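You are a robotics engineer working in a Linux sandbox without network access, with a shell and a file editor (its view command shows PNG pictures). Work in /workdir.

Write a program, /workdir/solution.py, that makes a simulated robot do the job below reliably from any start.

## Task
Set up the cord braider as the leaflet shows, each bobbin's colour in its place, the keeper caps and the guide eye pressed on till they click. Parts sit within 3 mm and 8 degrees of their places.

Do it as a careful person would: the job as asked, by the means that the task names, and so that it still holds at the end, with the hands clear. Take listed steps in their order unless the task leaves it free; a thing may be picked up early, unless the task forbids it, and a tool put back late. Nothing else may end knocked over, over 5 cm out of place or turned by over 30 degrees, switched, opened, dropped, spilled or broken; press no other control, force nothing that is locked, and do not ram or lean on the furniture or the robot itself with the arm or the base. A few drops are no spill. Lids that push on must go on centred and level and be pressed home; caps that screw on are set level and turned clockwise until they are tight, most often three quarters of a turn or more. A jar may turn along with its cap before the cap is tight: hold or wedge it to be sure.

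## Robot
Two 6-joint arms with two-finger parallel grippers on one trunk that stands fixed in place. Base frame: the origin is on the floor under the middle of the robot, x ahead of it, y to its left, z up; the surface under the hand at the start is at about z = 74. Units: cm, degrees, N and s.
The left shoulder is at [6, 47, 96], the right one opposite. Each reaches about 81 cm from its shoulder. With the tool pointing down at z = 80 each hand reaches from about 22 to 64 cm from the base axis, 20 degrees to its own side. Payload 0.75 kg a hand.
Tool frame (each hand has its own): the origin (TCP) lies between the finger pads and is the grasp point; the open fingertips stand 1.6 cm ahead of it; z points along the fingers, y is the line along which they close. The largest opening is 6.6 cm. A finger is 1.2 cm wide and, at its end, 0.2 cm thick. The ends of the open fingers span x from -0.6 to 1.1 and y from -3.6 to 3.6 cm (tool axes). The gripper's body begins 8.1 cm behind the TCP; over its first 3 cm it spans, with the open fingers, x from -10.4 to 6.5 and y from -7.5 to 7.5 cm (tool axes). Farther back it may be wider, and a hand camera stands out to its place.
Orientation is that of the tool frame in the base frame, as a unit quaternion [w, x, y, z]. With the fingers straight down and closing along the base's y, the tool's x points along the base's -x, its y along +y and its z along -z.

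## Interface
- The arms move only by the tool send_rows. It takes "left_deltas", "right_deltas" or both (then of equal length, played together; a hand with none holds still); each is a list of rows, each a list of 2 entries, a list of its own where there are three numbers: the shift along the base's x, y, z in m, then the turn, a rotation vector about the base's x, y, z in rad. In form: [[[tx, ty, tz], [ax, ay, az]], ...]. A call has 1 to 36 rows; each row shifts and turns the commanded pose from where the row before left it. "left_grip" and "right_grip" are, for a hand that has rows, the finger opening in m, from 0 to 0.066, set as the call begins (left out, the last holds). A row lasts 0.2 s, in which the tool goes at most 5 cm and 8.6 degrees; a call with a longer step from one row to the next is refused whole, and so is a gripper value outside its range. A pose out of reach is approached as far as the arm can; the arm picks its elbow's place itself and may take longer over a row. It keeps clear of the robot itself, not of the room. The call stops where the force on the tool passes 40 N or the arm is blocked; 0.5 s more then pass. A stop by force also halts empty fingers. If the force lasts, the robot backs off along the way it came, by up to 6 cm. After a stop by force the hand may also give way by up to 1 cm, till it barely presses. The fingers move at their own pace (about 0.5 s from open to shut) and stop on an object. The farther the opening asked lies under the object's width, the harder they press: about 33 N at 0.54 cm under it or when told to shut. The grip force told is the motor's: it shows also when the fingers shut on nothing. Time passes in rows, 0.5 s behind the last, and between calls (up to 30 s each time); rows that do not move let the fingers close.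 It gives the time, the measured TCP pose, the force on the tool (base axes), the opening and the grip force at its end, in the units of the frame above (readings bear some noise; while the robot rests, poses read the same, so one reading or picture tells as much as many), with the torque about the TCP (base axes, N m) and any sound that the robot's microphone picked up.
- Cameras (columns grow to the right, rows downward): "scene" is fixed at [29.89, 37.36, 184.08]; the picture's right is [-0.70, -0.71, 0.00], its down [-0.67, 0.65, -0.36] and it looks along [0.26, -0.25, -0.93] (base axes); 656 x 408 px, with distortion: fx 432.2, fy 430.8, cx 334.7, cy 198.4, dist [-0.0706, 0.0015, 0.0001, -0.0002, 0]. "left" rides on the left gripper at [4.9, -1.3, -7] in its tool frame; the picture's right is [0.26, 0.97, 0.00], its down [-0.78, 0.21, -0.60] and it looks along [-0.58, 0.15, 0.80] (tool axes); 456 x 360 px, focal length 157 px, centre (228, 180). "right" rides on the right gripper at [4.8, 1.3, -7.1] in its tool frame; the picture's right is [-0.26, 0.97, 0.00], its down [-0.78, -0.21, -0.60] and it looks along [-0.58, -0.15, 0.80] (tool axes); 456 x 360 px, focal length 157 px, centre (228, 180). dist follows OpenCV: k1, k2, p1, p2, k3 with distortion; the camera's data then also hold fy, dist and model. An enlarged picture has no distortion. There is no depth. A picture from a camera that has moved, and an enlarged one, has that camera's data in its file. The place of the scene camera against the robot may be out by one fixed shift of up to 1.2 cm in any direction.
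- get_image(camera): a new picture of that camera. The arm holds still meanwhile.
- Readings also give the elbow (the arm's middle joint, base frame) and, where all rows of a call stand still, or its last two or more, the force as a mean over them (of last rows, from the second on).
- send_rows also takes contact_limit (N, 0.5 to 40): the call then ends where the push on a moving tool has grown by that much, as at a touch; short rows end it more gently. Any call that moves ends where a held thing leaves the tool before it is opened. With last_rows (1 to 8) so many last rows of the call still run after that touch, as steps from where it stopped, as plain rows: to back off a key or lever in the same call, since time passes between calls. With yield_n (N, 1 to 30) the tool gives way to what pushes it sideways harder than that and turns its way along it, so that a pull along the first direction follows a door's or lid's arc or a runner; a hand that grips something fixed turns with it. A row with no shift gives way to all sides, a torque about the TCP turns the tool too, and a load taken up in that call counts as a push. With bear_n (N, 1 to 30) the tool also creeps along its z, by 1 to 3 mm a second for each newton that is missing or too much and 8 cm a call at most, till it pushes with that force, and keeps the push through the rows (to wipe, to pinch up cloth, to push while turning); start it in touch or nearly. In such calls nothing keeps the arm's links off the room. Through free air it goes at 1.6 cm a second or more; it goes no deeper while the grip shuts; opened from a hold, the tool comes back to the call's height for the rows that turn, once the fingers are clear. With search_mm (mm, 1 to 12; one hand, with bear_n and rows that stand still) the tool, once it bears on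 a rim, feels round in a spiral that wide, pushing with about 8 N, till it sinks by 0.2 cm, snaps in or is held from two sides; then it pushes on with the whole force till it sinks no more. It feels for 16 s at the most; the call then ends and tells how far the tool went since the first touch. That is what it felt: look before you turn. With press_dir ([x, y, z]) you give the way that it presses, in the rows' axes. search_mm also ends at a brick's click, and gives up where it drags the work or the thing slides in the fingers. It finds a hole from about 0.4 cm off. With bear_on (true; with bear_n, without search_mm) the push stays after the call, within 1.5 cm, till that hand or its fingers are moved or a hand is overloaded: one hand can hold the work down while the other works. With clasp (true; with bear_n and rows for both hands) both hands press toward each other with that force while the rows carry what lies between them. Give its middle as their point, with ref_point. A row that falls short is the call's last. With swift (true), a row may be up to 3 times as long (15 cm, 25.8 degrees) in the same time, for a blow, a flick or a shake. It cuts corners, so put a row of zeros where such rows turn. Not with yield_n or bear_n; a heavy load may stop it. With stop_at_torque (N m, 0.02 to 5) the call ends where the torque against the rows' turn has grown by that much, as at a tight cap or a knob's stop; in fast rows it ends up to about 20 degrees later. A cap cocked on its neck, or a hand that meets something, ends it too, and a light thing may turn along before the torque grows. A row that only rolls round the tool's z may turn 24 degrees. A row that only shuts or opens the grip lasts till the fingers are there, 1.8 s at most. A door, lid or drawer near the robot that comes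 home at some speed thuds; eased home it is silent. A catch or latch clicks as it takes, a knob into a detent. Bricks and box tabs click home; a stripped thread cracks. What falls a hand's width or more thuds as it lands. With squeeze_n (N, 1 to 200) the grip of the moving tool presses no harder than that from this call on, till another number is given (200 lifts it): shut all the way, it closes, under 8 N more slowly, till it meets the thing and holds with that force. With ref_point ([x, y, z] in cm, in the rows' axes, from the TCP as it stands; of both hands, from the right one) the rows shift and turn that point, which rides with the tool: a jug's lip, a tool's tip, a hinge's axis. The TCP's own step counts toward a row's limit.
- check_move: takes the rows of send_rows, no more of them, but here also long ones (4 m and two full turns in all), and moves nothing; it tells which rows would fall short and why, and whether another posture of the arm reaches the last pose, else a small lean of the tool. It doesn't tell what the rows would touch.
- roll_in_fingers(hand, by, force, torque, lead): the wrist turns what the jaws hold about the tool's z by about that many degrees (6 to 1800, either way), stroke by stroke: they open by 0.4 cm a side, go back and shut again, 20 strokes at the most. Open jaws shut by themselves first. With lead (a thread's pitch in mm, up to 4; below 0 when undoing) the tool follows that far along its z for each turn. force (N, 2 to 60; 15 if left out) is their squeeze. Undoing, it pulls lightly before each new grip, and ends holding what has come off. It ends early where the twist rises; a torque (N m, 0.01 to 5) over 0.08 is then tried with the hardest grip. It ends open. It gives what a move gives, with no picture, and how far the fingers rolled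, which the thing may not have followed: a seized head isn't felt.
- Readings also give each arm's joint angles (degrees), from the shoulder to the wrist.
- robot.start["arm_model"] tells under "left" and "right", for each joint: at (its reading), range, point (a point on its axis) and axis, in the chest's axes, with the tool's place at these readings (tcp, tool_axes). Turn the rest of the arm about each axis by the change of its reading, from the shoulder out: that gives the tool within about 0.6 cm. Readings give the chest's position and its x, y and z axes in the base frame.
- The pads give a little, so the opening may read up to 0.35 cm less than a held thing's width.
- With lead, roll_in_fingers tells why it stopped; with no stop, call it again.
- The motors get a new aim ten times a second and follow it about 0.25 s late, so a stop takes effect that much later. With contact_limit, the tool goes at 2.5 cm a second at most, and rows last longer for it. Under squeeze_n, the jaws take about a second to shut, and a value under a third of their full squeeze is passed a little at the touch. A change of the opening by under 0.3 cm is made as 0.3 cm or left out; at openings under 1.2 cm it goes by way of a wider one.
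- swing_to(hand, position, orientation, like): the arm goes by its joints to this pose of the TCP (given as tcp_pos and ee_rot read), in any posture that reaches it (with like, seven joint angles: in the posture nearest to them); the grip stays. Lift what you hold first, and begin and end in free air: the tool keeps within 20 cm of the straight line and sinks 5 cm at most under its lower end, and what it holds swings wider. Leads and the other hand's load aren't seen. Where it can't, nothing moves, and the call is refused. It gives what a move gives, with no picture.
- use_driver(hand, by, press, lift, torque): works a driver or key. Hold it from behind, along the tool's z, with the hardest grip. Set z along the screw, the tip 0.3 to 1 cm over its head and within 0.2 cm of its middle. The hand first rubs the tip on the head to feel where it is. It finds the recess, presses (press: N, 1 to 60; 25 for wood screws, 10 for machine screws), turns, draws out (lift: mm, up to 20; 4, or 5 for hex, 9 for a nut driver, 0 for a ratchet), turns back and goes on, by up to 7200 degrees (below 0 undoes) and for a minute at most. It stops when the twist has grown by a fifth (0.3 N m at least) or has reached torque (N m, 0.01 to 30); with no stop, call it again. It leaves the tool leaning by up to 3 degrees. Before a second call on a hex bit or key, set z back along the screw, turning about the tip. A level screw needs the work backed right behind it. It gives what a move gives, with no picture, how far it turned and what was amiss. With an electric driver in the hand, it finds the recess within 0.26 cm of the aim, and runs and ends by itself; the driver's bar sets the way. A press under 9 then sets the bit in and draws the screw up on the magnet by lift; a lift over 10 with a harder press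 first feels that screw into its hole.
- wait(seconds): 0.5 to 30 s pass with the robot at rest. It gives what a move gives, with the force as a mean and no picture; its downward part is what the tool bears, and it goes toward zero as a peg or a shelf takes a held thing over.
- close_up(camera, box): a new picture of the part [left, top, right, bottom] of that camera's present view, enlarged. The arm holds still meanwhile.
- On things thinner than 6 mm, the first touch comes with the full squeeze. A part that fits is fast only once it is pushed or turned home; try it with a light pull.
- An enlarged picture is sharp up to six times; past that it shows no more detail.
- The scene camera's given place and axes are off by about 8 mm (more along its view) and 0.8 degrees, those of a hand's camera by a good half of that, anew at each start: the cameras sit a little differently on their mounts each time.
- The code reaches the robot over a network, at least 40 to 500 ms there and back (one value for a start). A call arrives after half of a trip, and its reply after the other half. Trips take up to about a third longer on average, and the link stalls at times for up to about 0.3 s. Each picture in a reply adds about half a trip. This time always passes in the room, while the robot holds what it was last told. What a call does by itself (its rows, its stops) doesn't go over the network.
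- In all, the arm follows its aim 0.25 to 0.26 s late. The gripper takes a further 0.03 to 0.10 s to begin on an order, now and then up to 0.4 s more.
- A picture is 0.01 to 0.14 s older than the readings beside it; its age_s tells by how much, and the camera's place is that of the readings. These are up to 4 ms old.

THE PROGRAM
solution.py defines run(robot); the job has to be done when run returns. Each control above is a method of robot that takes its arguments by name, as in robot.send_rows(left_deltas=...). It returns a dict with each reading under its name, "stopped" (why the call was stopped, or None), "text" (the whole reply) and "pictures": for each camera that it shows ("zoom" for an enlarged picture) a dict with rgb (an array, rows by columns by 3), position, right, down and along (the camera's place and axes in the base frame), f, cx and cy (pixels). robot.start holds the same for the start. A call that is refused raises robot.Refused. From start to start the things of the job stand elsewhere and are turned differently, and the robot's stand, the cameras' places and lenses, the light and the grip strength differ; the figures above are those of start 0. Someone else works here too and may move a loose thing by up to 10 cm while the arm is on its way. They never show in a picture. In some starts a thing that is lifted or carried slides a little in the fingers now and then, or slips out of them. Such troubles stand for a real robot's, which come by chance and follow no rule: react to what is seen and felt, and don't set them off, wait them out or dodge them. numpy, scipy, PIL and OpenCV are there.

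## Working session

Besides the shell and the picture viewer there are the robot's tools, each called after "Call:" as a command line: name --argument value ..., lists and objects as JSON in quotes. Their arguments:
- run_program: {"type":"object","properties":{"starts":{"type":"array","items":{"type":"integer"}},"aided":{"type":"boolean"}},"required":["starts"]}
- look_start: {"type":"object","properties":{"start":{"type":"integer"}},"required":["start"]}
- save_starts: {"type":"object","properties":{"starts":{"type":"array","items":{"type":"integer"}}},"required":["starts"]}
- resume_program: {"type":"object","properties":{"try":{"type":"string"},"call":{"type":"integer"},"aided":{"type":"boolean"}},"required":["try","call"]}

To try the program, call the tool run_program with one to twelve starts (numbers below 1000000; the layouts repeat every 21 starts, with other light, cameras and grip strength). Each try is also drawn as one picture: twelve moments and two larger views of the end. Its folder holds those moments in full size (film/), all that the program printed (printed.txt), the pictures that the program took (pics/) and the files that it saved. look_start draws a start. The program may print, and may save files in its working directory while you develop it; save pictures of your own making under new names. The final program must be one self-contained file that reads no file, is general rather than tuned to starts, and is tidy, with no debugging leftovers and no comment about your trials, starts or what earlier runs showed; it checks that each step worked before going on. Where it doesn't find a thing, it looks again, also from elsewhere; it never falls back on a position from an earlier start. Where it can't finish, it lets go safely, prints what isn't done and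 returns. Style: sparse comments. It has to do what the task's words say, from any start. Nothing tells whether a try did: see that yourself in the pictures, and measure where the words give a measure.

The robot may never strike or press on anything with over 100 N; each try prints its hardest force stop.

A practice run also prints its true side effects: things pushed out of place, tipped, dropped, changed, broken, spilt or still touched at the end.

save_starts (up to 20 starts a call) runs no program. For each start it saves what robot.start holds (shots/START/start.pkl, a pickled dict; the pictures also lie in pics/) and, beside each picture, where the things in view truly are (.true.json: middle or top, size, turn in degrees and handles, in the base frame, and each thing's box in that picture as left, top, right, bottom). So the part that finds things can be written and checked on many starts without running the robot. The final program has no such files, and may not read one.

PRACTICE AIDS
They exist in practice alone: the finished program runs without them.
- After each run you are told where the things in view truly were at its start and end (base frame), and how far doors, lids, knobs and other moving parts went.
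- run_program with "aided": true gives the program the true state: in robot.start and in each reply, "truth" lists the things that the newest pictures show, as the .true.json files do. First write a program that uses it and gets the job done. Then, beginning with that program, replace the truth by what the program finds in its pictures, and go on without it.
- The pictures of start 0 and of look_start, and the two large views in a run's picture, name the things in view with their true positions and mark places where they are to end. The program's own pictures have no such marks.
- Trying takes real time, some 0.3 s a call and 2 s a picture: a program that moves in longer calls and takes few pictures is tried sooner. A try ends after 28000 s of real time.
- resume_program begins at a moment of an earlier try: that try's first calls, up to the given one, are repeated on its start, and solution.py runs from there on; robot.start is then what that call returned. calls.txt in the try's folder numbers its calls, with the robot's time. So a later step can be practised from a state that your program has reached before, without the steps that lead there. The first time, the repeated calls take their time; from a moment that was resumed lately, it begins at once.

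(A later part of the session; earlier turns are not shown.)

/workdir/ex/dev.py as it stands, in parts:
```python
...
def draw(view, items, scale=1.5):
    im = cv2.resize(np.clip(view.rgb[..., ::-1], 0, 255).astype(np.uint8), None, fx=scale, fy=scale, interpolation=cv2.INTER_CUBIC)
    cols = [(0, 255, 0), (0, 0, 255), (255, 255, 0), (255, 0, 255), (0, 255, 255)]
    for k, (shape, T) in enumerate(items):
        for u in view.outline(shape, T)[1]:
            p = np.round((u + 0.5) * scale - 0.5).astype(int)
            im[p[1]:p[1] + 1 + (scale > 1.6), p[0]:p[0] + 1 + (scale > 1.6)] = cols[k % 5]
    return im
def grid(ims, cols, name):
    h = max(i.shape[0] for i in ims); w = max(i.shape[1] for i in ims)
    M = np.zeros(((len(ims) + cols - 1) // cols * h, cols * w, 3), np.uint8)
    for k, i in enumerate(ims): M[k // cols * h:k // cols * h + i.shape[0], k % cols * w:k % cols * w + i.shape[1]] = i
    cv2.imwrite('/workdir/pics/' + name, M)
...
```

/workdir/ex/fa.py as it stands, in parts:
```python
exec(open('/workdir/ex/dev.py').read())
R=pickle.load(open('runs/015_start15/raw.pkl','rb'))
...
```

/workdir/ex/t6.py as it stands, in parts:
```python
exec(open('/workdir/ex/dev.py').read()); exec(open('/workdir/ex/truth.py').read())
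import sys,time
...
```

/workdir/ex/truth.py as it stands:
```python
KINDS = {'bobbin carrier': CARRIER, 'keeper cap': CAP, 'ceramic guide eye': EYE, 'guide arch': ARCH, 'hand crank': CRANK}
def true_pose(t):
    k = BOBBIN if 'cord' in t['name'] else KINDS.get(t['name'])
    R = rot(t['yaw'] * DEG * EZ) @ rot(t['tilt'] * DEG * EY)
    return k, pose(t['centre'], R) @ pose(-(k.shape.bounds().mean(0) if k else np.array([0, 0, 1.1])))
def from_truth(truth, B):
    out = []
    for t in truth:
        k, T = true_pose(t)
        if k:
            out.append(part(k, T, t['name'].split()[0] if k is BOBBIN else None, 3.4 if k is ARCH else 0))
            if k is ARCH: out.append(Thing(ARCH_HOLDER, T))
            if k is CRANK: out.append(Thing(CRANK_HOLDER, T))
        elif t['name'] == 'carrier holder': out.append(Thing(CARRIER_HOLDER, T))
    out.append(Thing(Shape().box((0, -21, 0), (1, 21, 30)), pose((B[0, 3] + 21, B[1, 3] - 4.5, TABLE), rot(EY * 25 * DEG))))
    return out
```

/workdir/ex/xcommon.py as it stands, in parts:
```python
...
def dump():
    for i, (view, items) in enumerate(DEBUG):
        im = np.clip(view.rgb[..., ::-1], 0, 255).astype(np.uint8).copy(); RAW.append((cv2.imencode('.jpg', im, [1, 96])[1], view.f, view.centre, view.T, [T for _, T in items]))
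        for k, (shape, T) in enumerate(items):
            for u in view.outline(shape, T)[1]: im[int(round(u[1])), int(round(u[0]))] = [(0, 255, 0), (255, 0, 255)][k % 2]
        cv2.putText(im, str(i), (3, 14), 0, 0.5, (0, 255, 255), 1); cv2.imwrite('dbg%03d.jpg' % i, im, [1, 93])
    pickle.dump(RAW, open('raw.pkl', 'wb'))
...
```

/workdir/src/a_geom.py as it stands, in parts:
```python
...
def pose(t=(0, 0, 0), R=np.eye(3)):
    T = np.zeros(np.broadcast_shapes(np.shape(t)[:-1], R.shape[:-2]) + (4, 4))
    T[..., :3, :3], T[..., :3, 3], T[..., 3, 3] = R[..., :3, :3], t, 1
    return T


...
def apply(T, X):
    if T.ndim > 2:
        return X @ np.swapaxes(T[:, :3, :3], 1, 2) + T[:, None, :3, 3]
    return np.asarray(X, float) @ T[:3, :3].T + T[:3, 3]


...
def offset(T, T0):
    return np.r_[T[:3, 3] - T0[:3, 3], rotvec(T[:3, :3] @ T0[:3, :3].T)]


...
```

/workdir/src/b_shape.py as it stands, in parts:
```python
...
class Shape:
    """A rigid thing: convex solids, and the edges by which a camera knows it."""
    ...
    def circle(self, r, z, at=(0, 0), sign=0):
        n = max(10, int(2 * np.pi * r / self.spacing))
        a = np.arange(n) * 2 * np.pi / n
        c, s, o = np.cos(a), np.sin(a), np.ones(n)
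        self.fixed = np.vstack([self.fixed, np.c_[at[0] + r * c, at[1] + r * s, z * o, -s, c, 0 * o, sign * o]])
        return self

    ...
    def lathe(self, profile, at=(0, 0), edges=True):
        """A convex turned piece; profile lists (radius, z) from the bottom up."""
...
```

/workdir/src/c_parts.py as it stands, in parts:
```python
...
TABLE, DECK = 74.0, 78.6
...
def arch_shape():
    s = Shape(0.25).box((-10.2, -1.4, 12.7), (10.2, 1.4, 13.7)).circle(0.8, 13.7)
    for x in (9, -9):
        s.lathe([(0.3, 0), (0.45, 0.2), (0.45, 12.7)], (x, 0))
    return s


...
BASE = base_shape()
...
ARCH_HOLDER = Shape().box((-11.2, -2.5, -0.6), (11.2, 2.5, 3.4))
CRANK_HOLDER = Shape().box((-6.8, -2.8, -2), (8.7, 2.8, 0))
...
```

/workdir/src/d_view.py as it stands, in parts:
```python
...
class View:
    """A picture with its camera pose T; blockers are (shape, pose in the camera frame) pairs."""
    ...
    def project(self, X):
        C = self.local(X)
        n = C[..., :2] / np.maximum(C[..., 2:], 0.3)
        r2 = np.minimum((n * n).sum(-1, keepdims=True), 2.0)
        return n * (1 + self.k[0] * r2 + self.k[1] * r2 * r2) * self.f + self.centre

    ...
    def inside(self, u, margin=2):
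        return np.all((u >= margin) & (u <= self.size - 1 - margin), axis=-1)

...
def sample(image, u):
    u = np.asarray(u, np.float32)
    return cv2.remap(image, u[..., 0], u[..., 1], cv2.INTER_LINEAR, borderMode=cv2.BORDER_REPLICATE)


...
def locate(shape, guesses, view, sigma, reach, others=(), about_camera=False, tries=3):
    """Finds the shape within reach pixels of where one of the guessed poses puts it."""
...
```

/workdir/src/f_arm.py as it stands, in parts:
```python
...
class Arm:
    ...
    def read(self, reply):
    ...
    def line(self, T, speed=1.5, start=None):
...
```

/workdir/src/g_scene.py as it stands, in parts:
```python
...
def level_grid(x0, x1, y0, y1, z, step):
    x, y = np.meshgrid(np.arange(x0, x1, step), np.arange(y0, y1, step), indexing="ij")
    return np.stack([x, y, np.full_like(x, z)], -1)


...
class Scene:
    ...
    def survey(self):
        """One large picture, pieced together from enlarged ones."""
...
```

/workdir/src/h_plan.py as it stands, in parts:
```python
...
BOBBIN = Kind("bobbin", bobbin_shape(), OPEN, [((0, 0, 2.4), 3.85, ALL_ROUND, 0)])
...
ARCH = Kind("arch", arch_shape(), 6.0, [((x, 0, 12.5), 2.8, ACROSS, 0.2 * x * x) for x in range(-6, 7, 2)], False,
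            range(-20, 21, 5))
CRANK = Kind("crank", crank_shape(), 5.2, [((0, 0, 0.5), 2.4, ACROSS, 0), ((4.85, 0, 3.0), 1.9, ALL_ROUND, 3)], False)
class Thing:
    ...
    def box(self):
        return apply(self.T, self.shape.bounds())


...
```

Call:
run_program --starts '[21,30,31,33,25,35,39,49,53,69]' --aided true

```text
start 21: the program ran to its end; ended at 15 s after 15 calls; force stops 0; side effects: none; picture: runs/016_start21/film.png
truly, at the start (base frame, cm): bobbin carrier middle [35.1, 13.9, 78.7], turned -79.0 degrees; red cord bobbin middle [49.1, -26.9, 76.6], turned 27.0 degrees; bobbin carrier middle [36.2, 28.6, 75.2], turned 150.0 degrees; gold cord bobbin middle [53.5, -36.1, 76.6], turned 138.0 degrees; bobbin carrier middle [63.7, 27.2, 78.7], turned 129.0 degrees; red cord bobbin middle [35.4, -31.9, 76.6], turned 72.0 degrees; bobbin carrier middle [56.3, 30.8, 78.7], turned -125.0 degrees; blue cord bobbin middle [54.9, -8.4, 76.6], turned -37.0 degrees; guide arch middle [65.6, 48.3, 81.4], turned -105.0 degrees; hand crank middle [65.7, -17.1, 78.5], turned -92.0 degrees; keeper cap middle [38.9, -17.5, 74.7], turned -159.0 degrees; keeper cap middle [59.0, -26.9, 74.7], turned 148.0 degrees; keeper cap middle [45.0, -16.9, 74.7], turned -137.0 degrees; keeper cap middle [34.6, -15.3, 74.7], turned -28.0 degrees; ceramic guide eye middle [52.4, -17.6, 74.9], turned 32.0 degrees; carrier holder middle [38.6, 42.1, 75.1], turned -78.0 degrees
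truly, at the end (base frame, cm): bobbin carrier middle [35.1, 13.9, 78.7], turned -79.0 degrees; red cord bobbin middle [49.1, -26.9, 76.6], turned 27.0 degrees; bobbin carrier middle [36.2, 28.6, 75.2], turned 150.0 degrees; gold cord bobbin middle [53.5, -36.1, 76.6], turned 138.0 degrees; bobbin carrier middle [63.7, 27.2, 78.7], turned 129.0 degrees; red cord bobbin middle [35.4, -31.9, 76.6], turned 72.0 degrees; bobbin carrier middle [56.3, 30.8, 78.7], turned -125.0 degrees; blue cord bobbin middle [54.9, -8.4, 76.6], turned -37.0 degrees; guide arch middle [65.6, 48.3, 81.4], turned -105.0 degrees; hand crank middle [65.7, -17.1, 78.5], turned -92.0 degrees; keeper cap middle [38.9, -17.5, 74.7], turned -159.0 degrees; keeper cap middle [59.0, -26.9, 74.7], turned 148.0 degrees; keeper cap middle [45.0, -16.9, 74.7], turned -137.0 degrees; keeper cap middle [34.6, -15.3, 74.7], turned -28.0 degrees; ceramic guide eye middle [52.4, -17.6, 74.9], turned 32.0 degrees; carrier holder middle [38.6, 42.1, 75.1], turned -78.0 degrees

start 30: the program ran to its end; ended at 13 s after 14 calls; force stops 0; side effects: none; picture: runs/016_start30/film.png
truly, at the start (base frame, cm): bobbin carrier middle [25.9, 46.0, 78.7], turned 70.0 degrees; red cord bobbin middle [40.4, -39.5, 76.6], turned -92.0 degrees; bobbin carrier middle [26.8, 21.1, 78.7], turned -159.0 degrees; gold cord bobbin middle [60.5, 14.4, 76.6], turned -48.0 degrees; bobbin carrier middle [47.5, 50.3, 75.2], turned -11.0 degrees; red cord bobbin middle [31.8, 5.5, 76.6], turned 97.0 degrees; bobbin carrier middle [34.4, 15.9, 78.7], turned -49.0 degrees; blue cord bobbin middle [33.4, -8.3, 76.6], turned 13.0 degrees; guide arch middle [58.5, 36.1, 81.4], turned -104.0 degrees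; hand crank middle [58.1, -20.0, 78.5], turned -103.0 degrees; keeper cap middle [38.5, -34.0, 74.7], turned 117.0 degrees; keeper cap middle [61.0, -32.7, 74.7], turned -121.0 degrees; keeper cap middle [30.6, -17.1, 74.7], turned 32.0 degrees; keeper cap middle [47.6, -36.0, 74.7], turned -108.0 degrees; ceramic guide eye middle [52.4, -2.6, 75.9], turned 62.0 degrees; carrier holder middle [43.5, 37.6, 75.1], turned -94.0 degrees
truly, at the end (base frame, cm): bobbin carrier middle [25.9, 46.0, 78.7], turned 70.0 degrees; red cord bobbin middle [40.4, -39.5, 76.6], turned -92.0 degrees; bobbin carrier middle [26.8, 21.1, 78.7], turned -159.0 degrees; gold cord bobbin middle [60.5, 14.4, 76.6], turned -48.0 degrees; bobbin carrier middle [47.5, 50.3, 75.2], turned -11.0 degrees; red cord bobbin middle [31.8, 5.5, 76.6], turned 97.0 degrees; bobbin carrier middle [34.4, 15.9, 78.7], turned -49.0 degrees; blue cord bobbin middle [33.4, -8.3, 76.6], turned 13.0 degrees; guide arch middle [58.5, 36.1, 81.4], turned -104.0 degrees; hand crank middle [58.1, -20.0, 78.5], turned -103.0 degrees; keeper cap middle [38.5, -34.0, 74.7], turned 117.0 degrees; keeper cap middle [61.0, -32.7, 74.7], turned -121.0 degrees; keeper cap middle [30.6, -17.1, 74.7], turned 32.0 degrees; keeper cap middle [47.6, -36.0, 74.7], turned -108.0 degrees; ceramic guide eye middle [52.4, -2.6, 75.9], turned 62.0 degrees; carrier holder middle [43.5, 37.6, 75.1], turned -94.0 degrees

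start 31: the program ran to its end; ended at 13 s after 14 calls; force stops 0; side effects: none; picture: runs/016_start31/film.png
truly, at the start (base frame, cm): bobbin carrier middle [34.8, 28.1, 75.2], turned 4.0 degrees; red cord bobbin middle [36.4, -37.2, 76.6], turned -102.0 degrees; bobbin carrier middle [62.3, 30.9, 78.7], turned 90.0 degrees; gold cord bobbin middle [64.1, -20.9, 76.6], turned -133.0 degrees; bobbin carrier middle [29.5, -4.6, 78.7], turned 156.0 degrees; red cord bobbin middle [32.7, -23.9, 76.6], turned 149.0 degrees; bobbin carrier middle [47.3, 8.3, 78.7], turned 131.0 degrees; blue cord bobbin middle [62.8, -55.2, 76.6], turned 57.0 degrees; guide arch middle [60.4, 13.0, 81.4], turned -75.0 degrees; hand crank middle [63.5, -42.0, 78.5], turned -71.0 degrees; keeper cap middle [36.8, -49.6, 74.7], turned -65.0 degrees; keeper cap middle [32.0, -50.0, 74.7], turned 146.0 degrees; keeper cap middle [48.6, -39.4, 74.7], turned 58.0 degrees; keeper cap middle [50.7, -34.6, 74.7], turned -82.0 degrees; ceramic guide eye middle [48.3, -29.8, 75.2], turned 178.0 degrees; carrier holder middle [35.9, 15.3, 75.1], turned -89.0 degrees
truly, at the end (base frame, cm): bobbin carrier middle [34.8, 28.1, 75.2], turned 4.0 degrees; red cord bobbin middle [36.4, -37.2, 76.6], turned -102.0 degrees; bobbin carrier middle [62.3, 30.9, 78.7], turned 90.0 degrees; gold cord bobbin middle [64.1, -20.9, 76.6], turned -133.0 degrees; bobbin carrier middle [29.5, -4.6, 78.7], turned 156.0 degrees; red cord bobbin middle [32.7, -23.9, 76.6], turned 149.0 degrees; bobbin carrier middle [47.3, 8.3, 78.7], turned 131.0 degrees; blue cord bobbin middle [62.8, -55.2, 76.6], turned 57.0 degrees; guide arch middle [60.4, 13.0, 81.4], turned -75.0 degrees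; hand crank middle [63.5, -42.0, 78.5], turned -71.0 degrees; keeper cap middle [36.8, -49.6, 74.7], turned -65.0 degrees; keeper cap middle [32.0, -50.0, 74.7], turned 146.0 degrees; keeper cap middle [48.6, -39.4, 74.7], turned 58.0 degrees; keeper cap middle [50.7, -34.6, 74.7], turned -82.0 degrees; ceramic guide eye middle [48.3, -29.8, 75.2], turned 178.0 degrees

start 33: the program ran to its end; ended at 15 s after 13 calls; force stops 0; side effects: none; picture: runs/016_start33/film.png
truly, at the start (base frame, cm): bobbin carrier middle [30.5, 26.3, 78.7], turned -84.0 degrees; red cord bobbin middle [38.9, -3.4, 76.6], turned 21.0 degrees; bobbin carrier middle [47.7, 34.6, 78.7], turned 104.0 degrees; gold cord bobbin middle [60.4, 14.8, 76.6], turned -62.0 degrees; bobbin carrier middle [55.7, 53.5, 77.4], turned 161.0 degrees; red cord bobbin middle [34.1, 3.6, 76.6], turned 124.0 degrees; bobbin carrier middle [33.6, 37.0, 78.7], turned -52.0 degrees; blue cord bobbin middle [62.2, 5.1, 76.6], turned 177.0 degrees; guide arch middle [62.0, 44.2, 81.4], turned -76.0 degrees; hand crank middle [58.1, -12.3, 78.5], turned -105.0 degrees; keeper cap middle [53.2, -26.1, 74.7], turned -48.0 degrees; keeper cap middle [49.0, -2.4, 74.7], turned -62.0 degrees; keeper cap middle [41.9, -17.6, 74.7], turned -44.0 degrees; keeper cap middle [22.6, -6.0, 74.7], turned 7.0 degrees; ceramic guide eye middle [44.7, -16.8, 74.9], turned -127.0 degrees; crank holder middle [58.3, -11.3, 75.8], turned -105.0 degrees
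truly, at the end (base frame, cm): bobbin carrier middle [30.5, 26.3, 78.7], turned -84.0 degrees; red cord bobbin middle [38.9, -3.4, 76.6], turned 21.0 degrees; bobbin carrier middle [47.7, 34.6, 78.7], turned 104.0 degrees; gold cord bobbin middle [60.4, 14.8, 76.6], turned -62.0 degrees; bobbin carrier middle [55.7, 53.5, 77.4], turned 161.0 degrees; red cord bobbin middle [34.1, 3.6, 76.6], turned 124.0 degrees; bobbin carrier middle [33.6, 37.0, 78.7], turned -52.0 degrees; blue cord bobbin middle [62.2, 5.1, 76.6], turned 177.0 degrees; guide arch middle [62.0, 44.2, 81.4], turned -76.0 degrees; hand crank middle [58.1, -12.3, 78.5], turned -105.0 degrees; keeper cap middle [53.2, -26.1, 74.7], turned -48.0 degrees; keeper cap middle [49.0, -2.4, 74.7], turned -62.0 degrees; keeper cap middle [41.9, -17.6, 74.7], turned -44.0 degrees; keeper cap middle [22.6, -6.0, 74.7], turned 7.0 degrees; ceramic guide eye middle [44.7, -16.8, 74.9], turned -127.0 degrees; carrier holder middle [45.7, 51.4, 75.1], turned -88.0 degrees

start 25: the program ran to its end; ended at 17 s after 15 calls; force stops 0; side effects: none; picture: runs/016_start25/film.png
truly, at the start (base frame, cm): bobbin carrier middle [36.5, 42.0, 78.7], turned 105.0 degrees; red cord bobbin middle [63.7, -42.1, 76.6], turned 27.0 degrees; bobbin carrier middle [67.1, 35.4, 78.7], turned 65.0 degrees; gold cord bobbin middle [63.9, -24.7, 76.6], turned -148.0 degrees; bobbin carrier middle [24.8, 7.6, 78.7], turned -138.0 degrees; red cord bobbin middle [72.7, -28.1, 76.6], turned -33.0 degrees; bobbin carrier middle [32.1, 4.3, 78.7], turned -129.0 degrees; blue cord bobbin middle [33.5, -14.6, 76.6], turned 167.0 degrees; guide arch middle [56.9, 27.8, 81.4], turned -93.0 degrees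; hand crank middle [52.6, -31.1, 78.5], turned -100.0 degrees; keeper cap middle [41.8, -37.9, 74.7], turned -87.0 degrees; keeper cap middle [38.6, -25.0, 74.7], turned -1.0 degrees; keeper cap middle [39.0, -20.6, 74.7], turned 136.0 degrees; keeper cap middle [41.6, -48.6, 74.7], turned 92.0 degrees; ceramic guide eye middle [43.5, -11.0, 75.9], turned 150.0 degrees; carrier holder middle [45.2, 29.0, 75.1], turned -90.0 degrees
truly, at the end (base frame, cm): bobbin carrier middle [36.5, 42.0, 78.7], turned 105.0 degrees; red cord bobbin middle [63.7, -42.1, 76.6], turned 27.0 degrees; bobbin carrier middle [67.1, 35.4, 78.7], turned 65.0 degrees; gold cord bobbin middle [63.9, -24.7, 76.6], turned -148.0 degrees; bobbin carrier middle [24.8, 7.6, 78.7], turned -138.0 degrees; red cord bobbin middle [72.7, -28.1, 76.6], turned -33.0 degrees; bobbin carrier middle [32.1, 4.3, 78.7], turned -129.0 degrees; blue cord bobbin middle [33.5, -14.6, 76.6], turned 167.0 degrees; guide arch middle [56.9, 27.8, 81.4], turned -93.0 degrees; hand crank middle [52.6, -31.1, 78.5], turned -100.0 degrees; keeper cap middle [41.8, -37.9, 74.7], turned -87.0 degrees; keeper cap middle [38.6, -25.0, 74.7], turned -1.0 degrees; keeper cap middle [39.0, -20.6, 74.7], turned 136.0 degrees; keeper cap middle [41.6, -48.6, 74.7], turned 92.0 degrees; ceramic guide eye middle [43.5, -11.0, 75.9], turned 150.0 degrees

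start 35: the program ran to its end; ended at 15 s after 14 calls; force stops 0; side effects: none; picture: runs/016_start35/film.png
truly, at the start (base frame, cm): bobbin carrier middle [34.2, 30.0, 78.7], turned -134.0 degrees; red cord bobbin middle [64.5, -4.7, 76.6], turned 94.0 degrees; bobbin carrier middle [65.3, 8.6, 78.7], turned -23.0 degrees; gold cord bobbin middle [69.1, -32.8, 76.6], turned 152.0 degrees; bobbin carrier middle [35.6, 12.6, 78.7], turned 122.0 degrees; red cord bobbin middle [38.8, -27.7, 76.6], turned -35.0 degrees; bobbin carrier middle [28.4, 42.4, 78.7], turned -45.0 degrees; blue cord bobbin middle [46.6, -48.1, 76.6], turned 7.0 degrees; guide arch middle [58.9, 29.6, 81.4], turned -73.0 degrees; hand crank middle [54.7, -28.2, 78.5], turned -78.0 degrees; keeper cap middle [50.1, -43.2, 74.7], turned 177.0 degrees; keeper cap middle [47.2, -54.3, 74.7], turned -32.0 degrees; keeper cap middle [36.8, -17.0, 74.7], turned 46.0 degrees; keeper cap middle [64.2, -16.0, 74.7], turned 54.0 degrees; ceramic guide eye middle [43.5, -13.1, 75.9], turned -7.0 degrees; carrier holder middle [45.2, 29.0, 75.1], turned -90.0 degrees
truly, at the end (base frame, cm): bobbin carrier middle [34.2, 30.0, 78.7], turned -134.0 degrees; red cord bobbin middle [64.5, -4.7, 76.6], turned 94.0 degrees; bobbin carrier middle [65.3, 8.6, 78.7], turned -23.0 degrees; gold cord bobbin middle [69.1, -32.8, 76.6], turned 152.0 degrees; bobbin carrier middle [35.6, 12.6, 78.7], turned 122.0 degrees; red cord bobbin middle [38.8, -27.7, 76.6], turned -35.0 degrees; bobbin carrier middle [28.4, 42.4, 78.7], turned -45.0 degrees; blue cord bobbin middle [46.6, -48.1, 76.6], turned 7.0 degrees; guide arch middle [58.9, 29.6, 81.4], turned -73.0 degrees;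 hand crank middle [54.7, -28.2, 78.5], turned -78.0 degrees; keeper cap middle [50.1, -43.2, 74.7], turned 177.0 degrees; keeper cap middle [47.2, -54.3, 74.7], turned -32.0 degrees; keeper cap middle [36.8, -17.0, 74.7], turned 46.0 degrees; keeper cap middle [64.2, -16.0, 74.7], turned 54.0 degrees; ceramic guide eye middle [43.5, -13.1, 75.9], turned -7.0 degrees

start 39: the program ran to its end; ended at 15 s after 14 calls; force stops 0; side effects: none; picture: runs/016_start39/film.png
truly, at the start (base frame, cm): bobbin carrier middle [31.5, 28.5, 78.7], turned -145.0 degrees; red cord bobbin middle [44.2, -44.3, 76.6], turned -86.0 degrees; bobbin carrier middle [30.2, 13.0, 78.7], turned -148.0 degrees; gold cord bobbin middle [32.9, -30.7, 76.6], turned 151.0 degrees; bobbin carrier middle [41.6, 36.1, 78.7], turned 70.0 degrees; red cord bobbin middle [38.3, -60.8, 76.6], turned 169.0 degrees; bobbin carrier middle [33.6, 5.2, 78.7], turned -102.0 degrees; blue cord bobbin middle [33.6, -14.3, 76.6], turned 152.0 degrees; guide arch middle [61.7, 20.5, 81.4], turned -116.0 degrees; hand crank middle [55.4, -44.2, 78.5], turned -117.0 degrees; keeper cap middle [59.6, -21.2, 74.7], turned 159.0 degrees; keeper cap middle [61.2, -30.3, 74.7], turned -164.0 degrees; keeper cap middle [44.1, -38.0, 74.7], turned 159.0 degrees; keeper cap middle [72.0, -34.3, 74.7], turned 118.0 degrees; ceramic guide eye middle [59.8, -45.0, 74.9], turned -7.0 degrees; carrier holder middle [45.2, 19.0, 75.1], turned -90.0 degrees
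truly, at the end (base frame, cm): bobbin carrier middle [31.5, 28.5, 78.7], turned -145.0 degrees; red cord bobbin middle [44.2, -44.3, 76.6], turned -86.0 degrees; bobbin carrier middle [30.2, 13.0, 78.7], turned -148.0 degrees; gold cord bobbin middle [32.9, -30.7, 76.6], turned 151.0 degrees; bobbin carrier middle [41.6, 36.1, 78.7], turned 70.0 degrees; red cord bobbin middle [38.3, -60.8, 76.6], turned 169.0 degrees; bobbin carrier middle [33.6, 5.2, 78.7], turned -102.0 degrees; blue cord bobbin middle [33.6, -14.3, 76.6], turned 152.0 degrees; guide arch middle [61.7, 20.5, 81.4], turned -116.0 degrees; hand crank middle [55.4, -44.2, 78.5], turned -117.0 degrees; keeper cap middle [59.6, -21.2, 74.7], turned 159.0 degrees; keeper cap middle [61.2, -30.3, 74.7], turned -164.0 degrees; keeper cap middle [44.1, -38.0, 74.7], turned 159.0 degrees; keeper cap middle [72.0, -34.3, 74.7], turned 118.0 degrees; ceramic guide eye middle [59.8, -45.0, 74.9], turned -7.0 degrees

start 49: the program ran to its end; ended at 16 s after 13 calls; force stops 0; side effects: none; picture: runs/016_start49/film.png
truly, at the start (base frame, cm): bobbin carrier middle [29.5, 21.5, 78.7], turned 146.0 degrees; red cord bobbin middle [65.7, 2.7, 76.6], turned 10.0 degrees; bobbin carrier middle [33.1, 38.4, 78.7], turned 170.0 degrees; gold cord bobbin middle [32.3, 5.4, 76.6], turned 80.0 degrees; bobbin carrier middle [50.2, 27.0, 78.7], turned 151.0 degrees; red cord bobbin middle [65.9, -31.4, 76.6], turned 126.0 degrees; bobbin carrier middle [63.2, 23.8, 78.7], turned -141.0 degrees; blue cord bobbin middle [48.4, -35.2, 76.6], turned 7.0 degrees; guide arch middle [58.1, 41.8, 81.4], turned -91.0 degrees; hand crank middle [54.8, -22.4, 78.5], turned -87.0 degrees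; keeper cap middle [61.5, -9.2, 74.7], turned 106.0 degrees; keeper cap middle [45.8, -22.5, 74.7], turned 1.0 degrees; keeper cap middle [36.7, -20.1, 74.7], turned 71.0 degrees; keeper cap middle [32.9, -5.0, 74.7], turned 17.0 degrees; ceramic guide eye middle [62.1, 8.8, 74.9], turned -9.0 degrees; carrier holder middle [45.2, 39.0, 75.1], turned -90.0 degrees
truly, at the end (base frame, cm): bobbin carrier middle [29.5, 21.5, 78.7], turned 146.0 degrees; red cord bobbin middle [65.7, 2.7, 76.6], turned 10.0 degrees; bobbin carrier middle [33.1, 38.4, 78.7], turned 170.0 degrees; gold cord bobbin middle [32.3, 5.4, 76.6], turned 80.0 degrees; bobbin carrier middle [50.2, 27.0, 78.7], turned 151.0 degrees; red cord bobbin middle [65.9, -31.4, 76.6], turned 126.0 degrees; bobbin carrier middle [63.2, 23.8, 78.7], turned -141.0 degrees; blue cord bobbin middle [48.4, -35.2, 76.6], turned 7.0 degrees; guide arch middle [58.1, 41.8, 81.4], turned -91.0 degrees; hand crank middle [54.8, -22.4, 78.5], turned -87.0 degrees; keeper cap middle [61.5, -9.2, 74.7], turned 106.0 degrees; keeper cap middle [45.8, -22.5, 74.7], turned 1.0 degrees; keeper cap middle [36.7, -20.1, 74.7], turned 71.0 degrees; keeper cap middle [32.9, -5.0, 74.7], turned 17.0 degrees; ceramic guide eye middle [62.1, 8.8, 74.9], turned -9.0 degrees; carrier holder middle [45.2, 39.0, 75.1], turned -90.0 degrees

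start 53: the program ran to its end; ended at 13 s after 14 calls; force stops 0; side effects: none; picture: runs/016_start53/film.png
truly, at the start (base frame, cm): bobbin carrier middle [29.4, 11.5, 78.7], turned -66.0 degrees; red cord bobbin middle [23.9, -34.2, 76.6], turned -72.0 degrees; bobbin carrier middle [60.5, 5.5, 78.7], turned -121.0 degrees; gold cord bobbin middle [64.4, -11.2, 76.6], turned 154.0 degrees; bobbin carrier middle [61.4, 11.5, 78.7], turned -96.0 degrees; red cord bobbin middle [33.7, -37.4, 76.6], turned 92.0 degrees; bobbin carrier middle [61.0, 17.2, 78.7], turned -15.0 degrees; blue cord bobbin middle [44.0, -48.4, 76.6], turned -141.0 degrees; guide arch middle [60.9, 33.1, 81.4], turned -97.0 degrees; hand crank middle [54.9, -28.5, 78.5], turned -91.0 degrees; keeper cap middle [67.0, -25.4, 74.7], turned 161.0 degrees; keeper cap middle [35.1, -31.1, 74.7], turned -58.0 degrees; keeper cap middle [55.5, -38.8, 74.7], turned 157.0 degrees; keeper cap middle [27.0, -12.3, 74.7], turned -115.0 degrees; ceramic guide eye middle [36.7, -23.0, 74.9], turned -162.0 degrees; crank holder middle [54.9, -27.5, 75.8], turned -91.0 degrees
truly, at the end (base frame, cm): bobbin carrier middle [29.4, 11.5, 78.7], turned -66.0 degrees; red cord bobbin middle [23.9, -34.2, 76.6], turned -72.0 degrees; bobbin carrier middle [60.5, 5.5, 78.7], turned -121.0 degrees; gold cord bobbin middle [64.4, -11.2, 76.6], turned 154.0 degrees; bobbin carrier middle [61.4, 11.5, 78.7], turned -96.0 degrees; red cord bobbin middle [33.7, -37.4, 76.6], turned 92.0 degrees; bobbin carrier middle [61.0, 17.2, 78.7], turned -15.0 degrees; blue cord bobbin middle [44.0, -48.4, 76.6], turned -141.0 degrees; guide arch middle [60.9, 33.1, 81.4], turned -97.0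 degrees; hand crank middle [54.9, -28.5, 78.5], turned -91.0 degrees; keeper cap middle [67.0, -25.4, 74.7], turned 161.0 degrees; keeper cap middle [35.1, -31.1, 74.7], turned -58.0 degrees; keeper cap middle [55.5, -38.8, 74.7], turned 157.0 degrees; keeper cap middle [27.0, -12.3, 74.7], turned -115.0 degrees; ceramic guide eye middle [36.7, -23.0, 74.9], turned -162.0 degrees

start 69: the program ran to its end; ended at 12 s after 14 calls; force stops 0; side effects: none; picture: runs/016_start69/film.png
truly, at the start (base frame, cm): bobbin carrier middle [34.1, 26.8, 78.7], turned -5.0 degrees; red cord bobbin middle [33.7, -14.4, 76.6], turned -76.0 degrees; bobbin carrier middle [37.0, 8.2, 78.7], turned -141.0 degrees; gold cord bobbin middle [50.4, -21.1, 76.6], turned 65.0 degrees; bobbin carrier middle [30.8, 13.6, 78.7], turned 7.0 degrees; red cord bobbin middle [41.3, -14.6, 76.6], turned 171.0 degrees; bobbin carrier middle [45.0, 50.3, 78.7], turned 128.0 degrees; blue cord bobbin middle [63.6, -13.1, 76.6], turned -141.0 degrees; guide arch middle [62.2, 38.0, 81.4], turned -67.0 degrees; hand crank middle [62.8, -29.5, 78.5], turned -105.0 degrees; keeper cap middle [34.7, -6.7, 74.7], turned 106.0 degrees; keeper cap middle [24.8, -22.4, 74.7], turned -1.0 degrees; keeper cap middle [49.4, -28.2, 74.7], turned -10.0 degrees; keeper cap middle [51.5, -44.6, 74.7], turned 137.0 degrees; ceramic guide eye middle [59.1, -4.2, 74.9], turned 43.0 degrees; carrier holder middle [45.2, 34.0, 75.1], turned -90.0 degrees
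truly, at the end (base frame, cm): bobbin carrier middle [34.1, 26.8, 78.7], turned -5.0 degrees; red cord bobbin middle [33.7, -14.4, 76.6], turned -76.0 degrees; bobbin carrier middle [37.0, 8.2, 78.7], turned -141.0 degrees; gold cord bobbin middle [50.4, -21.1, 76.6], turned 65.0 degrees; bobbin carrier middle [30.8, 13.6, 78.7], turned 7.0 degrees; red cord bobbin middle [41.3, -14.6, 76.6], turned 171.0 degrees; bobbin carrier middle [45.0, 50.3, 78.7], turned 128.0 degrees; blue cord bobbin middle [63.6, -13.1, 76.6], turned -141.0 degrees; guide arch middle [62.2, 38.0, 81.4], turned -67.0 degrees; hand crank middle [62.8, -29.5, 78.5], turned -105.0 degrees; keeper cap middle [34.7, -6.7, 74.7], turned 106.0 degrees; keeper cap middle [24.8, -22.4, 74.7], turned -1.0 degrees; keeper cap middle [49.4, -28.2, 74.7], turned -10.0 degrees; keeper cap middle [51.5, -44.6, 74.7], turned 137.0 degrees; ceramic guide eye middle [59.1, -4.2, 74.9], turned 43.0 degrees
```

```bash
cd /workdir
python - <<'E'
import cv2,numpy as np,pickle
exec(open('/workdir/ex/dev.py').read())
ims=[]
for s in (21,30,31,33,25,35,39,49,53,69):
    B,T,f,_=pickle.load(open(f'runs/016_start{s}/frame.pkl','rb')); rgb=cv2.imread(f'runs/016_start{s}/survey.png')
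    v=View(dict(rgb=rgb,f=f,cx=rgb.shape[1]/2,cy=rgb.shape[0]/2),T)
    X=level_grid(12,95,-70,68,TABLE,0.3)[::-1,::-1]
    im=sample(v.rgb,v.project(X)).astype(np.uint8); cv2.putText(im,str(s)+' '+str(T[:3,3].round()),(3,14),0,.45,(0,255,255),1); ims.append(im)
grid(ims,3,'m.png')
E
```

```text
(no output)
```

View /workdir/pics/m.png

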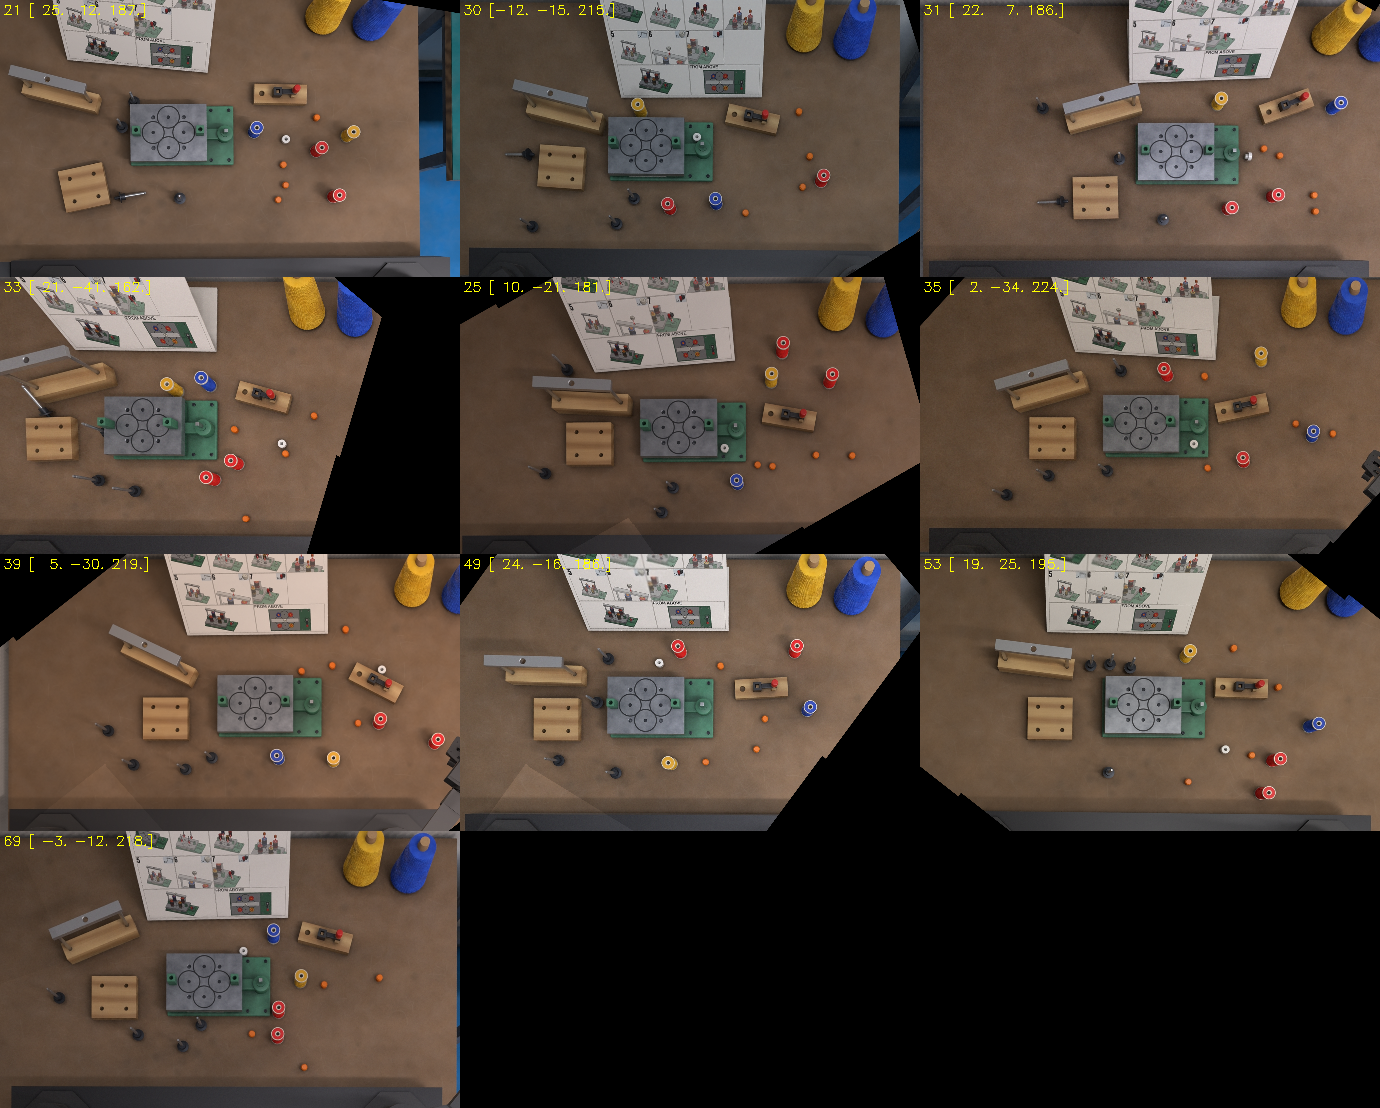

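```bash
cd /workdir; python - <<'E'
import re
s=open('src/c_parts.py').read()
s=s.replace("""    s = Shape(0.25).box((-10.2, -1.4, 12.7), (10.2, 1.4, 13.7)).circle(0.8, 13.7)
    for x in (9, -9):
        s.lathe([(0.3, 0), (0.45, 0.2), (0.45, 12.7)], (x, 0))
    return s""","""    s = Shape(0.25).box((-10.2, -1.4, 12.5), (10.2, 1.4, 13.7)).circle(0.79, 13.7)
    for x in (9, -9):
        s.lathe([(0.35, 0), (0.5, 0.2), (0.5, 12.5)], (x, 0))
    return s""")
open('src/c_parts.py','w').write(s)
E
cat >> ex/dev.py <<'E'
def surveys(pat='*'):
    for d in sorted(glob.glob('/workdir/runs/%s/survey.png' % pat)):
        d = d[:-11]
        if d[-11:-8] in ('009', '011', '012', '013', '014'): continue
        B, T, f, truth = pickle.load(open(d + '/frame.pkl', 'rb')); rgb = cv2.imread(d + '/survey.png')[..., ::-1]
        yield d.split('/')[-1], View(dict(rgb=rgb, f=f, cx=rgb.shape[1] / 2, cy=rgb.shape[0] / 2), T), B, truth
E
cat > ex/col.py <<'E'
exec(open('/workdir/ex/dev.py').read()); exec(open('/workdir/ex/truth.py').read())
import matplotlib; matplotlib.use('Agg'); import matplotlib.pyplot as plt
S={}; FIT={}
for name,v,B,truth in surveys():
    X=level_grid(25,68,-50,50,TABLE,1).reshape(-1,3); u=v.project(X); c=sample(v.rgb,u[None])[0]; tab=np.median(c[v.inside(u)&(c.sum(1)>0)],0)
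    d=np.log(cv2.GaussianBlur(v.rgb,(0,0),1.0)+3)-np.log(tab+3); F=np.dstack([d[...,0]-d[...,1],d[...,1]-d[...,2],d.mean(-1)])
    S.setdefault('table',[]).append(sample(F,v.project(X+.3)[None])[0][v.inside(u)&(c.sum(1)>0)][::6])
    things=from_truth(truth,B)[:-1]; out=[]
    caps=[t for t in things if t.kind is BOBBIN]
    off=np.median([offset(locate(t.shape,t.T,v,[1,1,.05,.001,.001,.001],35).T,t.T)[:3] for t in caps],0)
    for t in things:
        f=locate(t.shape,pose(off)@t.T,v,[1,1,.05,.001,.001,.05],12,[(BASE,B)]); t.T=f.T; out.append('%s%.2f'%(t.kind.name[:3] if t.kind else 'H',f.share))
        for k,cn in enumerate(t.shape.corners):
            m=np.zeros(v.rgb.shape[:2],np.uint8); cv2.fillConvexPoly(m,cv2.convexHull(v.project(apply(f.T,cn)).round().astype(np.int32)),1); m=cv2.erode(m,np.ones((5,5)))
            key=(t.colour or t.kind.name+str(k)) if t.kind else 'wood'
            if m.any() and f.share>.6: P=F[m>0]; S.setdefault(key,[]).append(P[np.random.randint(len(P),size=25)])
    print(name,tab,off,' '.join(out)); FIT[name]=[(t.kind.name if t.kind else 'H',t.colour,t.T) for t in things]
pickle.dump(FIT,open('ex/fit.pkl','wb'))
fig,ax=plt.subplots(1,2,figsize=(14,7))
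for k,c in dict(table='brown',wood='tan',red='r',blue='b',gold='gold',cap0='darkorange',eye1='c',carrier2='k',carrier3='m',arch0='g',crank0='y').items():
    P=np.vstack(S[k]); ax[0].scatter(P[:,0],P[:,1],3,c,label=k); ax[1].scatter(P[:,0]+P[:,1],P[:,2],3,c)
    print(k,np.percentile(P,[10,50,90],axis=0).T.round(2).tolist())
ax[0].legend(); ax[0].grid(); ax[1].grid(); plt.tight_layout(); plt.savefig('pics/m.png',dpi=80)
E
python ex/col.py
```

```text
Traceback (most recent call last):
  File "/workdir/ex/col.py", line 2, in <module>
    import matplotlib; matplotlib.use('Agg'); import matplotlib.pyplot as plt
    ^^^^^^^^^^^^^^^^^
ModuleNotFoundError: No module named 'matplotlib'
```

```bash
cd /workdir; python - <<'E'
s=open('ex/col.py').read()
s=s.replace("import matplotlib; matplotlib.use('Agg'); import matplotlib.pyplot as plt\n","")
s=s[:s.index('fig,ax')]+'''im=np.full((600,1200,3),255,np.uint8)
for g in np.arange(-3,3,.5):
    for x in (int(200+g*140),int(850+g*140)): cv2.line(im,(x,0),(x,600),(150,)*3 if g==0 else (225,)*3)
    cv2.line(im,(0,int(300-g*200)),(1200,int(300-g*200)),(150,)*3 if g==0 else (225,)*3)
for k,c in dict(table=(40,70,120),wood=(120,180,220),red=(0,0,255),blue=(255,0,0),gold=(0,220,220),cap0=(0,120,255),eye1=(255,255,0),carrier2=(0,0,0),carrier3=(255,0,255),arch0=(0,160,0),crank0=(128,128,128)).items():
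    P=np.vstack(S[k])
    for p in P: cv2.circle(im,(int(200+p[0]*140),int(300-p[1]*200)),1,c,-1); cv2.circle(im,(int(850+(p[0]+p[1])*140),int(300-p[2]*200)),1,c,-1)
    print(k,np.percentile(P,[10,50,90],axis=0).T.astype(float).round(2).tolist())
cv2.imwrite('pics/m.png',im)
'''
open('ex/col.py','w').write(s)
E
python ex/col.py
```

```text
015_start15 [100.152  79.009  59.277] [-0.679 -0.069 -0.323] car0.83 bob0.88 car0.80 bob0.96 car0.81 bob0.89 car0.82 bob0.90 arc0.77 H0.85 cra0.84 H0.89 cap0.91 cap0.88 cap0.92 cap0.91 eye0.91
016_start21 [115.     93.248  76.   ] [0.456 0.094 0.083] car0.81 bob0.95 car0.11 bob0.93 car0.79 bob0.84 car0.87 bob0.90 arc0.80 H0.71 cra0.89 H0.87 cap0.86 cap0.90 cap0.91 cap0.86 eye0.90 H0.60
016_start25 [89.281 70.223 55.576] [-0.527 -0.722 -0.156] car0.85 bob0.88 car0.85 bob0.91 car0.88 bob0.85 car0.87 bob0.94 arc0.79 H0.84 cra0.91 H0.87 cap0.91 cap0.91 cap0.90 cap0.89 eye0.84 H0.61
016_start30 [87.812 76.046 62.875] [ 0.283 -0.787  0.044] car0.87 bob0.94 car0.89 bob0.96 car0.24 bob0.94 car0.88 bob0.93 arc0.79 H0.73 cra0.89 H0.95 cap0.92 cap0.92 cap0.91 cap0.93 eye0.96 H0.63
016_start31 [109.688  89.483  74.938] [-0.555 -0.348  0.011] car0.23 bob0.82 car0.80 bob0.93 car0.88 bob0.79 car0.86 bob0.91 arc0.80 H0.88 cra0.83 H0.93 cap0.91 cap0.91 cap0.89 cap0.92 eye0.39 H0.66
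016_start33 [114.441  92.586  73.938] [-0.007 -0.299 -0.129] car0.87 bob0.91 car0.76 bob0.90 car0.25 bob0.88 car0.87 bob0.87 arc0.77 H0.85 cra0.83 H0.89 cap0.93 cap0.92 cap0.92 cap0.86 eye0.83 H0.62
016_start35 [97.828 77.539 58.938] [ 0.535 -1.59   0.171] car0.87 bob0.92 car0.87 bob0.95 car0.88 bob0.93 car0.88 bob0.91 arc0.80 H0.90 cra0.90 H0.94 cap0.85 cap0.88 cap0.86 cap0.89 eye0.86 H0.61
016_start39 [111.226  84.193  64.   ] [-0.158 -1.423  0.057] car0.84 bob0.92 car0.85 bob0.95 car0.84 bob0.96 car0.89 bob0.94 arc0.66 H0.69 cra0.90 H0.97 cap0.90 cap0.94 cap0.87 cap0.87 eye0.87 H0.55
016_start49 [118.421  98.761  80.799] [-0.405 -1.057 -0.1  ] car0.87 bob0.93 car0.84 bob0.99 car0.91 bob0.94 car0.81 bob0.93 arc0.78 H0.70 cra0.92 H0.96 cap0.89 cap0.93 cap1.00 cap1.00 eye0.95 H0.71
016_start53 [112.158  90.645  70.62 ] [-0.791 -0.179  0.013] car0.86 bob0.88 car0.82 bob0.95 car0.82 bob0.85 car0.82 bob0.91 arc0.83 H0.92 cra0.85 H0.88 cap0.90 cap0.93 cap0.91 cap0.92 eye0.95
016_start69 [96.417 77.263 62.484] [-0.782 -1.06  -0.199] car0.84 bob0.94 car0.88 bob0.88 car0.85 bob0.93 car0.80 bob0.91 arc0.80 H0.88 cra0.86 H0.87 cap0.84 cap0.86 cap0.89 cap0.87 eye0.94 H0.66
table [[-0.21, 0.02, 0.05], [-0.24, 0.0, 0.08], [-0.26, 0.0, 0.23]]
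wood [[-0.0, 0.04, 0.09], [0.03, 0.12, 0.17], [-0.37, 0.18, 0.36]]
red [[-0.03, 0.99, 1.49], [-0.26, -0.16, -0.06], [-0.69, -0.03, 0.62]]
blue [[-0.64, -0.45, -0.16], [-1.08, -0.96, -0.23], [-0.56, 0.03, 0.6]]
gold [[-0.11, 0.08, 0.12], [-0.06, 0.71, 1.09], [-0.38, 0.28, 0.61]]
cap0 [[0.42, 0.47, 0.54], [0.44, 0.69, 0.95], [-0.4, 0.12, 0.28]]
eye1 [[-0.19, -0.17, -0.16], [-0.21, -0.2, -0.19], [0.35, 0.8, 0.89]]
carrier2 [[-0.23, -0.2, -0.11], [-0.33, -0.29, -0.18], [-1.07, -0.65, -0.23]]
carrier3 [[-0.18, -0.1, -0.07], [-0.23, -0.17, -0.13], [-0.34, -0.17, 0.15]]
arch0 [[-0.2, -0.18, -0.1], [-0.23, -0.22, -0.15], [-0.01, 0.33, 0.43]]
crank0 [[-0.19, -0.15, 0.05], [-0.26, -0.21, 0.06], [-0.97, -0.45, -0.32]]
```

View /workdir/pics/m.png

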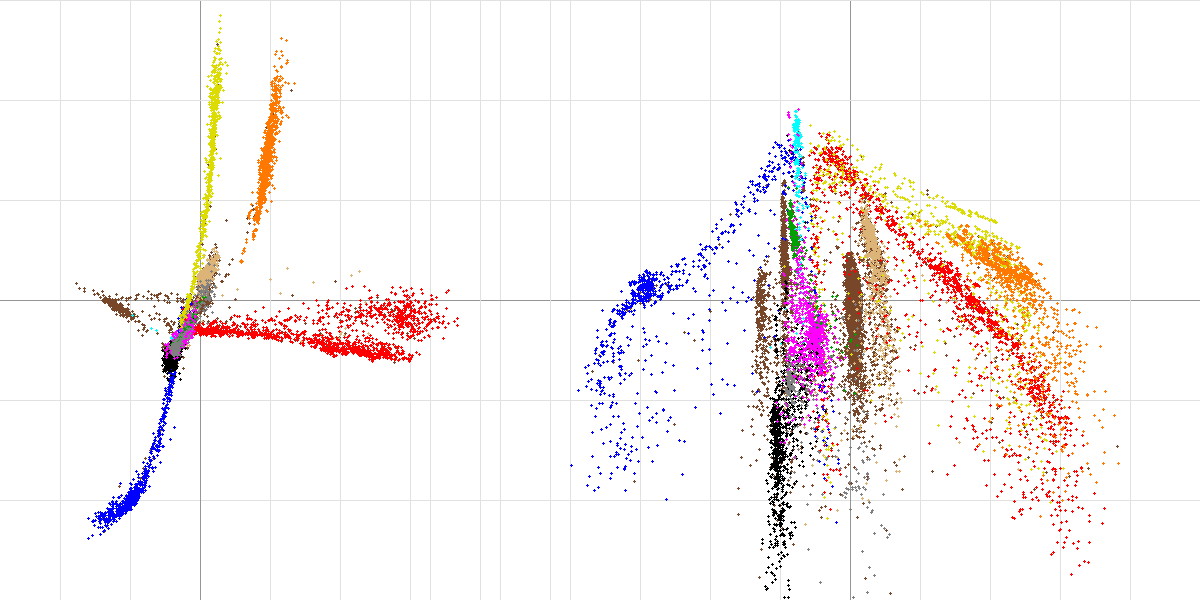

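```bash
cd /workdir; python - <<'E'
import pickle,glob
for d in sorted(glob.glob('runs/016*/frame.pkl')):
    for t in pickle.load(open(d,'rb'))[3]:
        if t['name'] in ('leaflet','arch holder'): print(t)
E
grep -h "leaflet\|cone" -r runs/*/printed.txt | head -3
cat > ex/lf.py <<'E'
exec(open('/workdir/ex/dev.py').read())
FIT=pickle.load(open('ex/fit.pkl','rb')); ims=[]
for name,v,B,truth in surveys('016_start[23]*'):
    for k,c,T in FIT[name]:
        if k in ('arch','crank') and len(ims)<6:
            u=v.project(T[:3,3]+[0,0,5*(k=='arch')]).astype(int); im=draw(v,[(ARCH_HOLDER if k=='arch' else CRANK_HOLDER,T),(ARCH.shape if k=='arch' else CRANK.shape,T)],1)
            r=160 if k=='arch' else 107
            ims.append(cv2.resize(im[u[1]-r:u[1]+r,u[0]-r:u[0]+r],(420,420),interpolation=cv2.INTER_CUBIC))
grid(ims,3,'m.png')
E
python ex/lf.py
```

```text
(no output)
```

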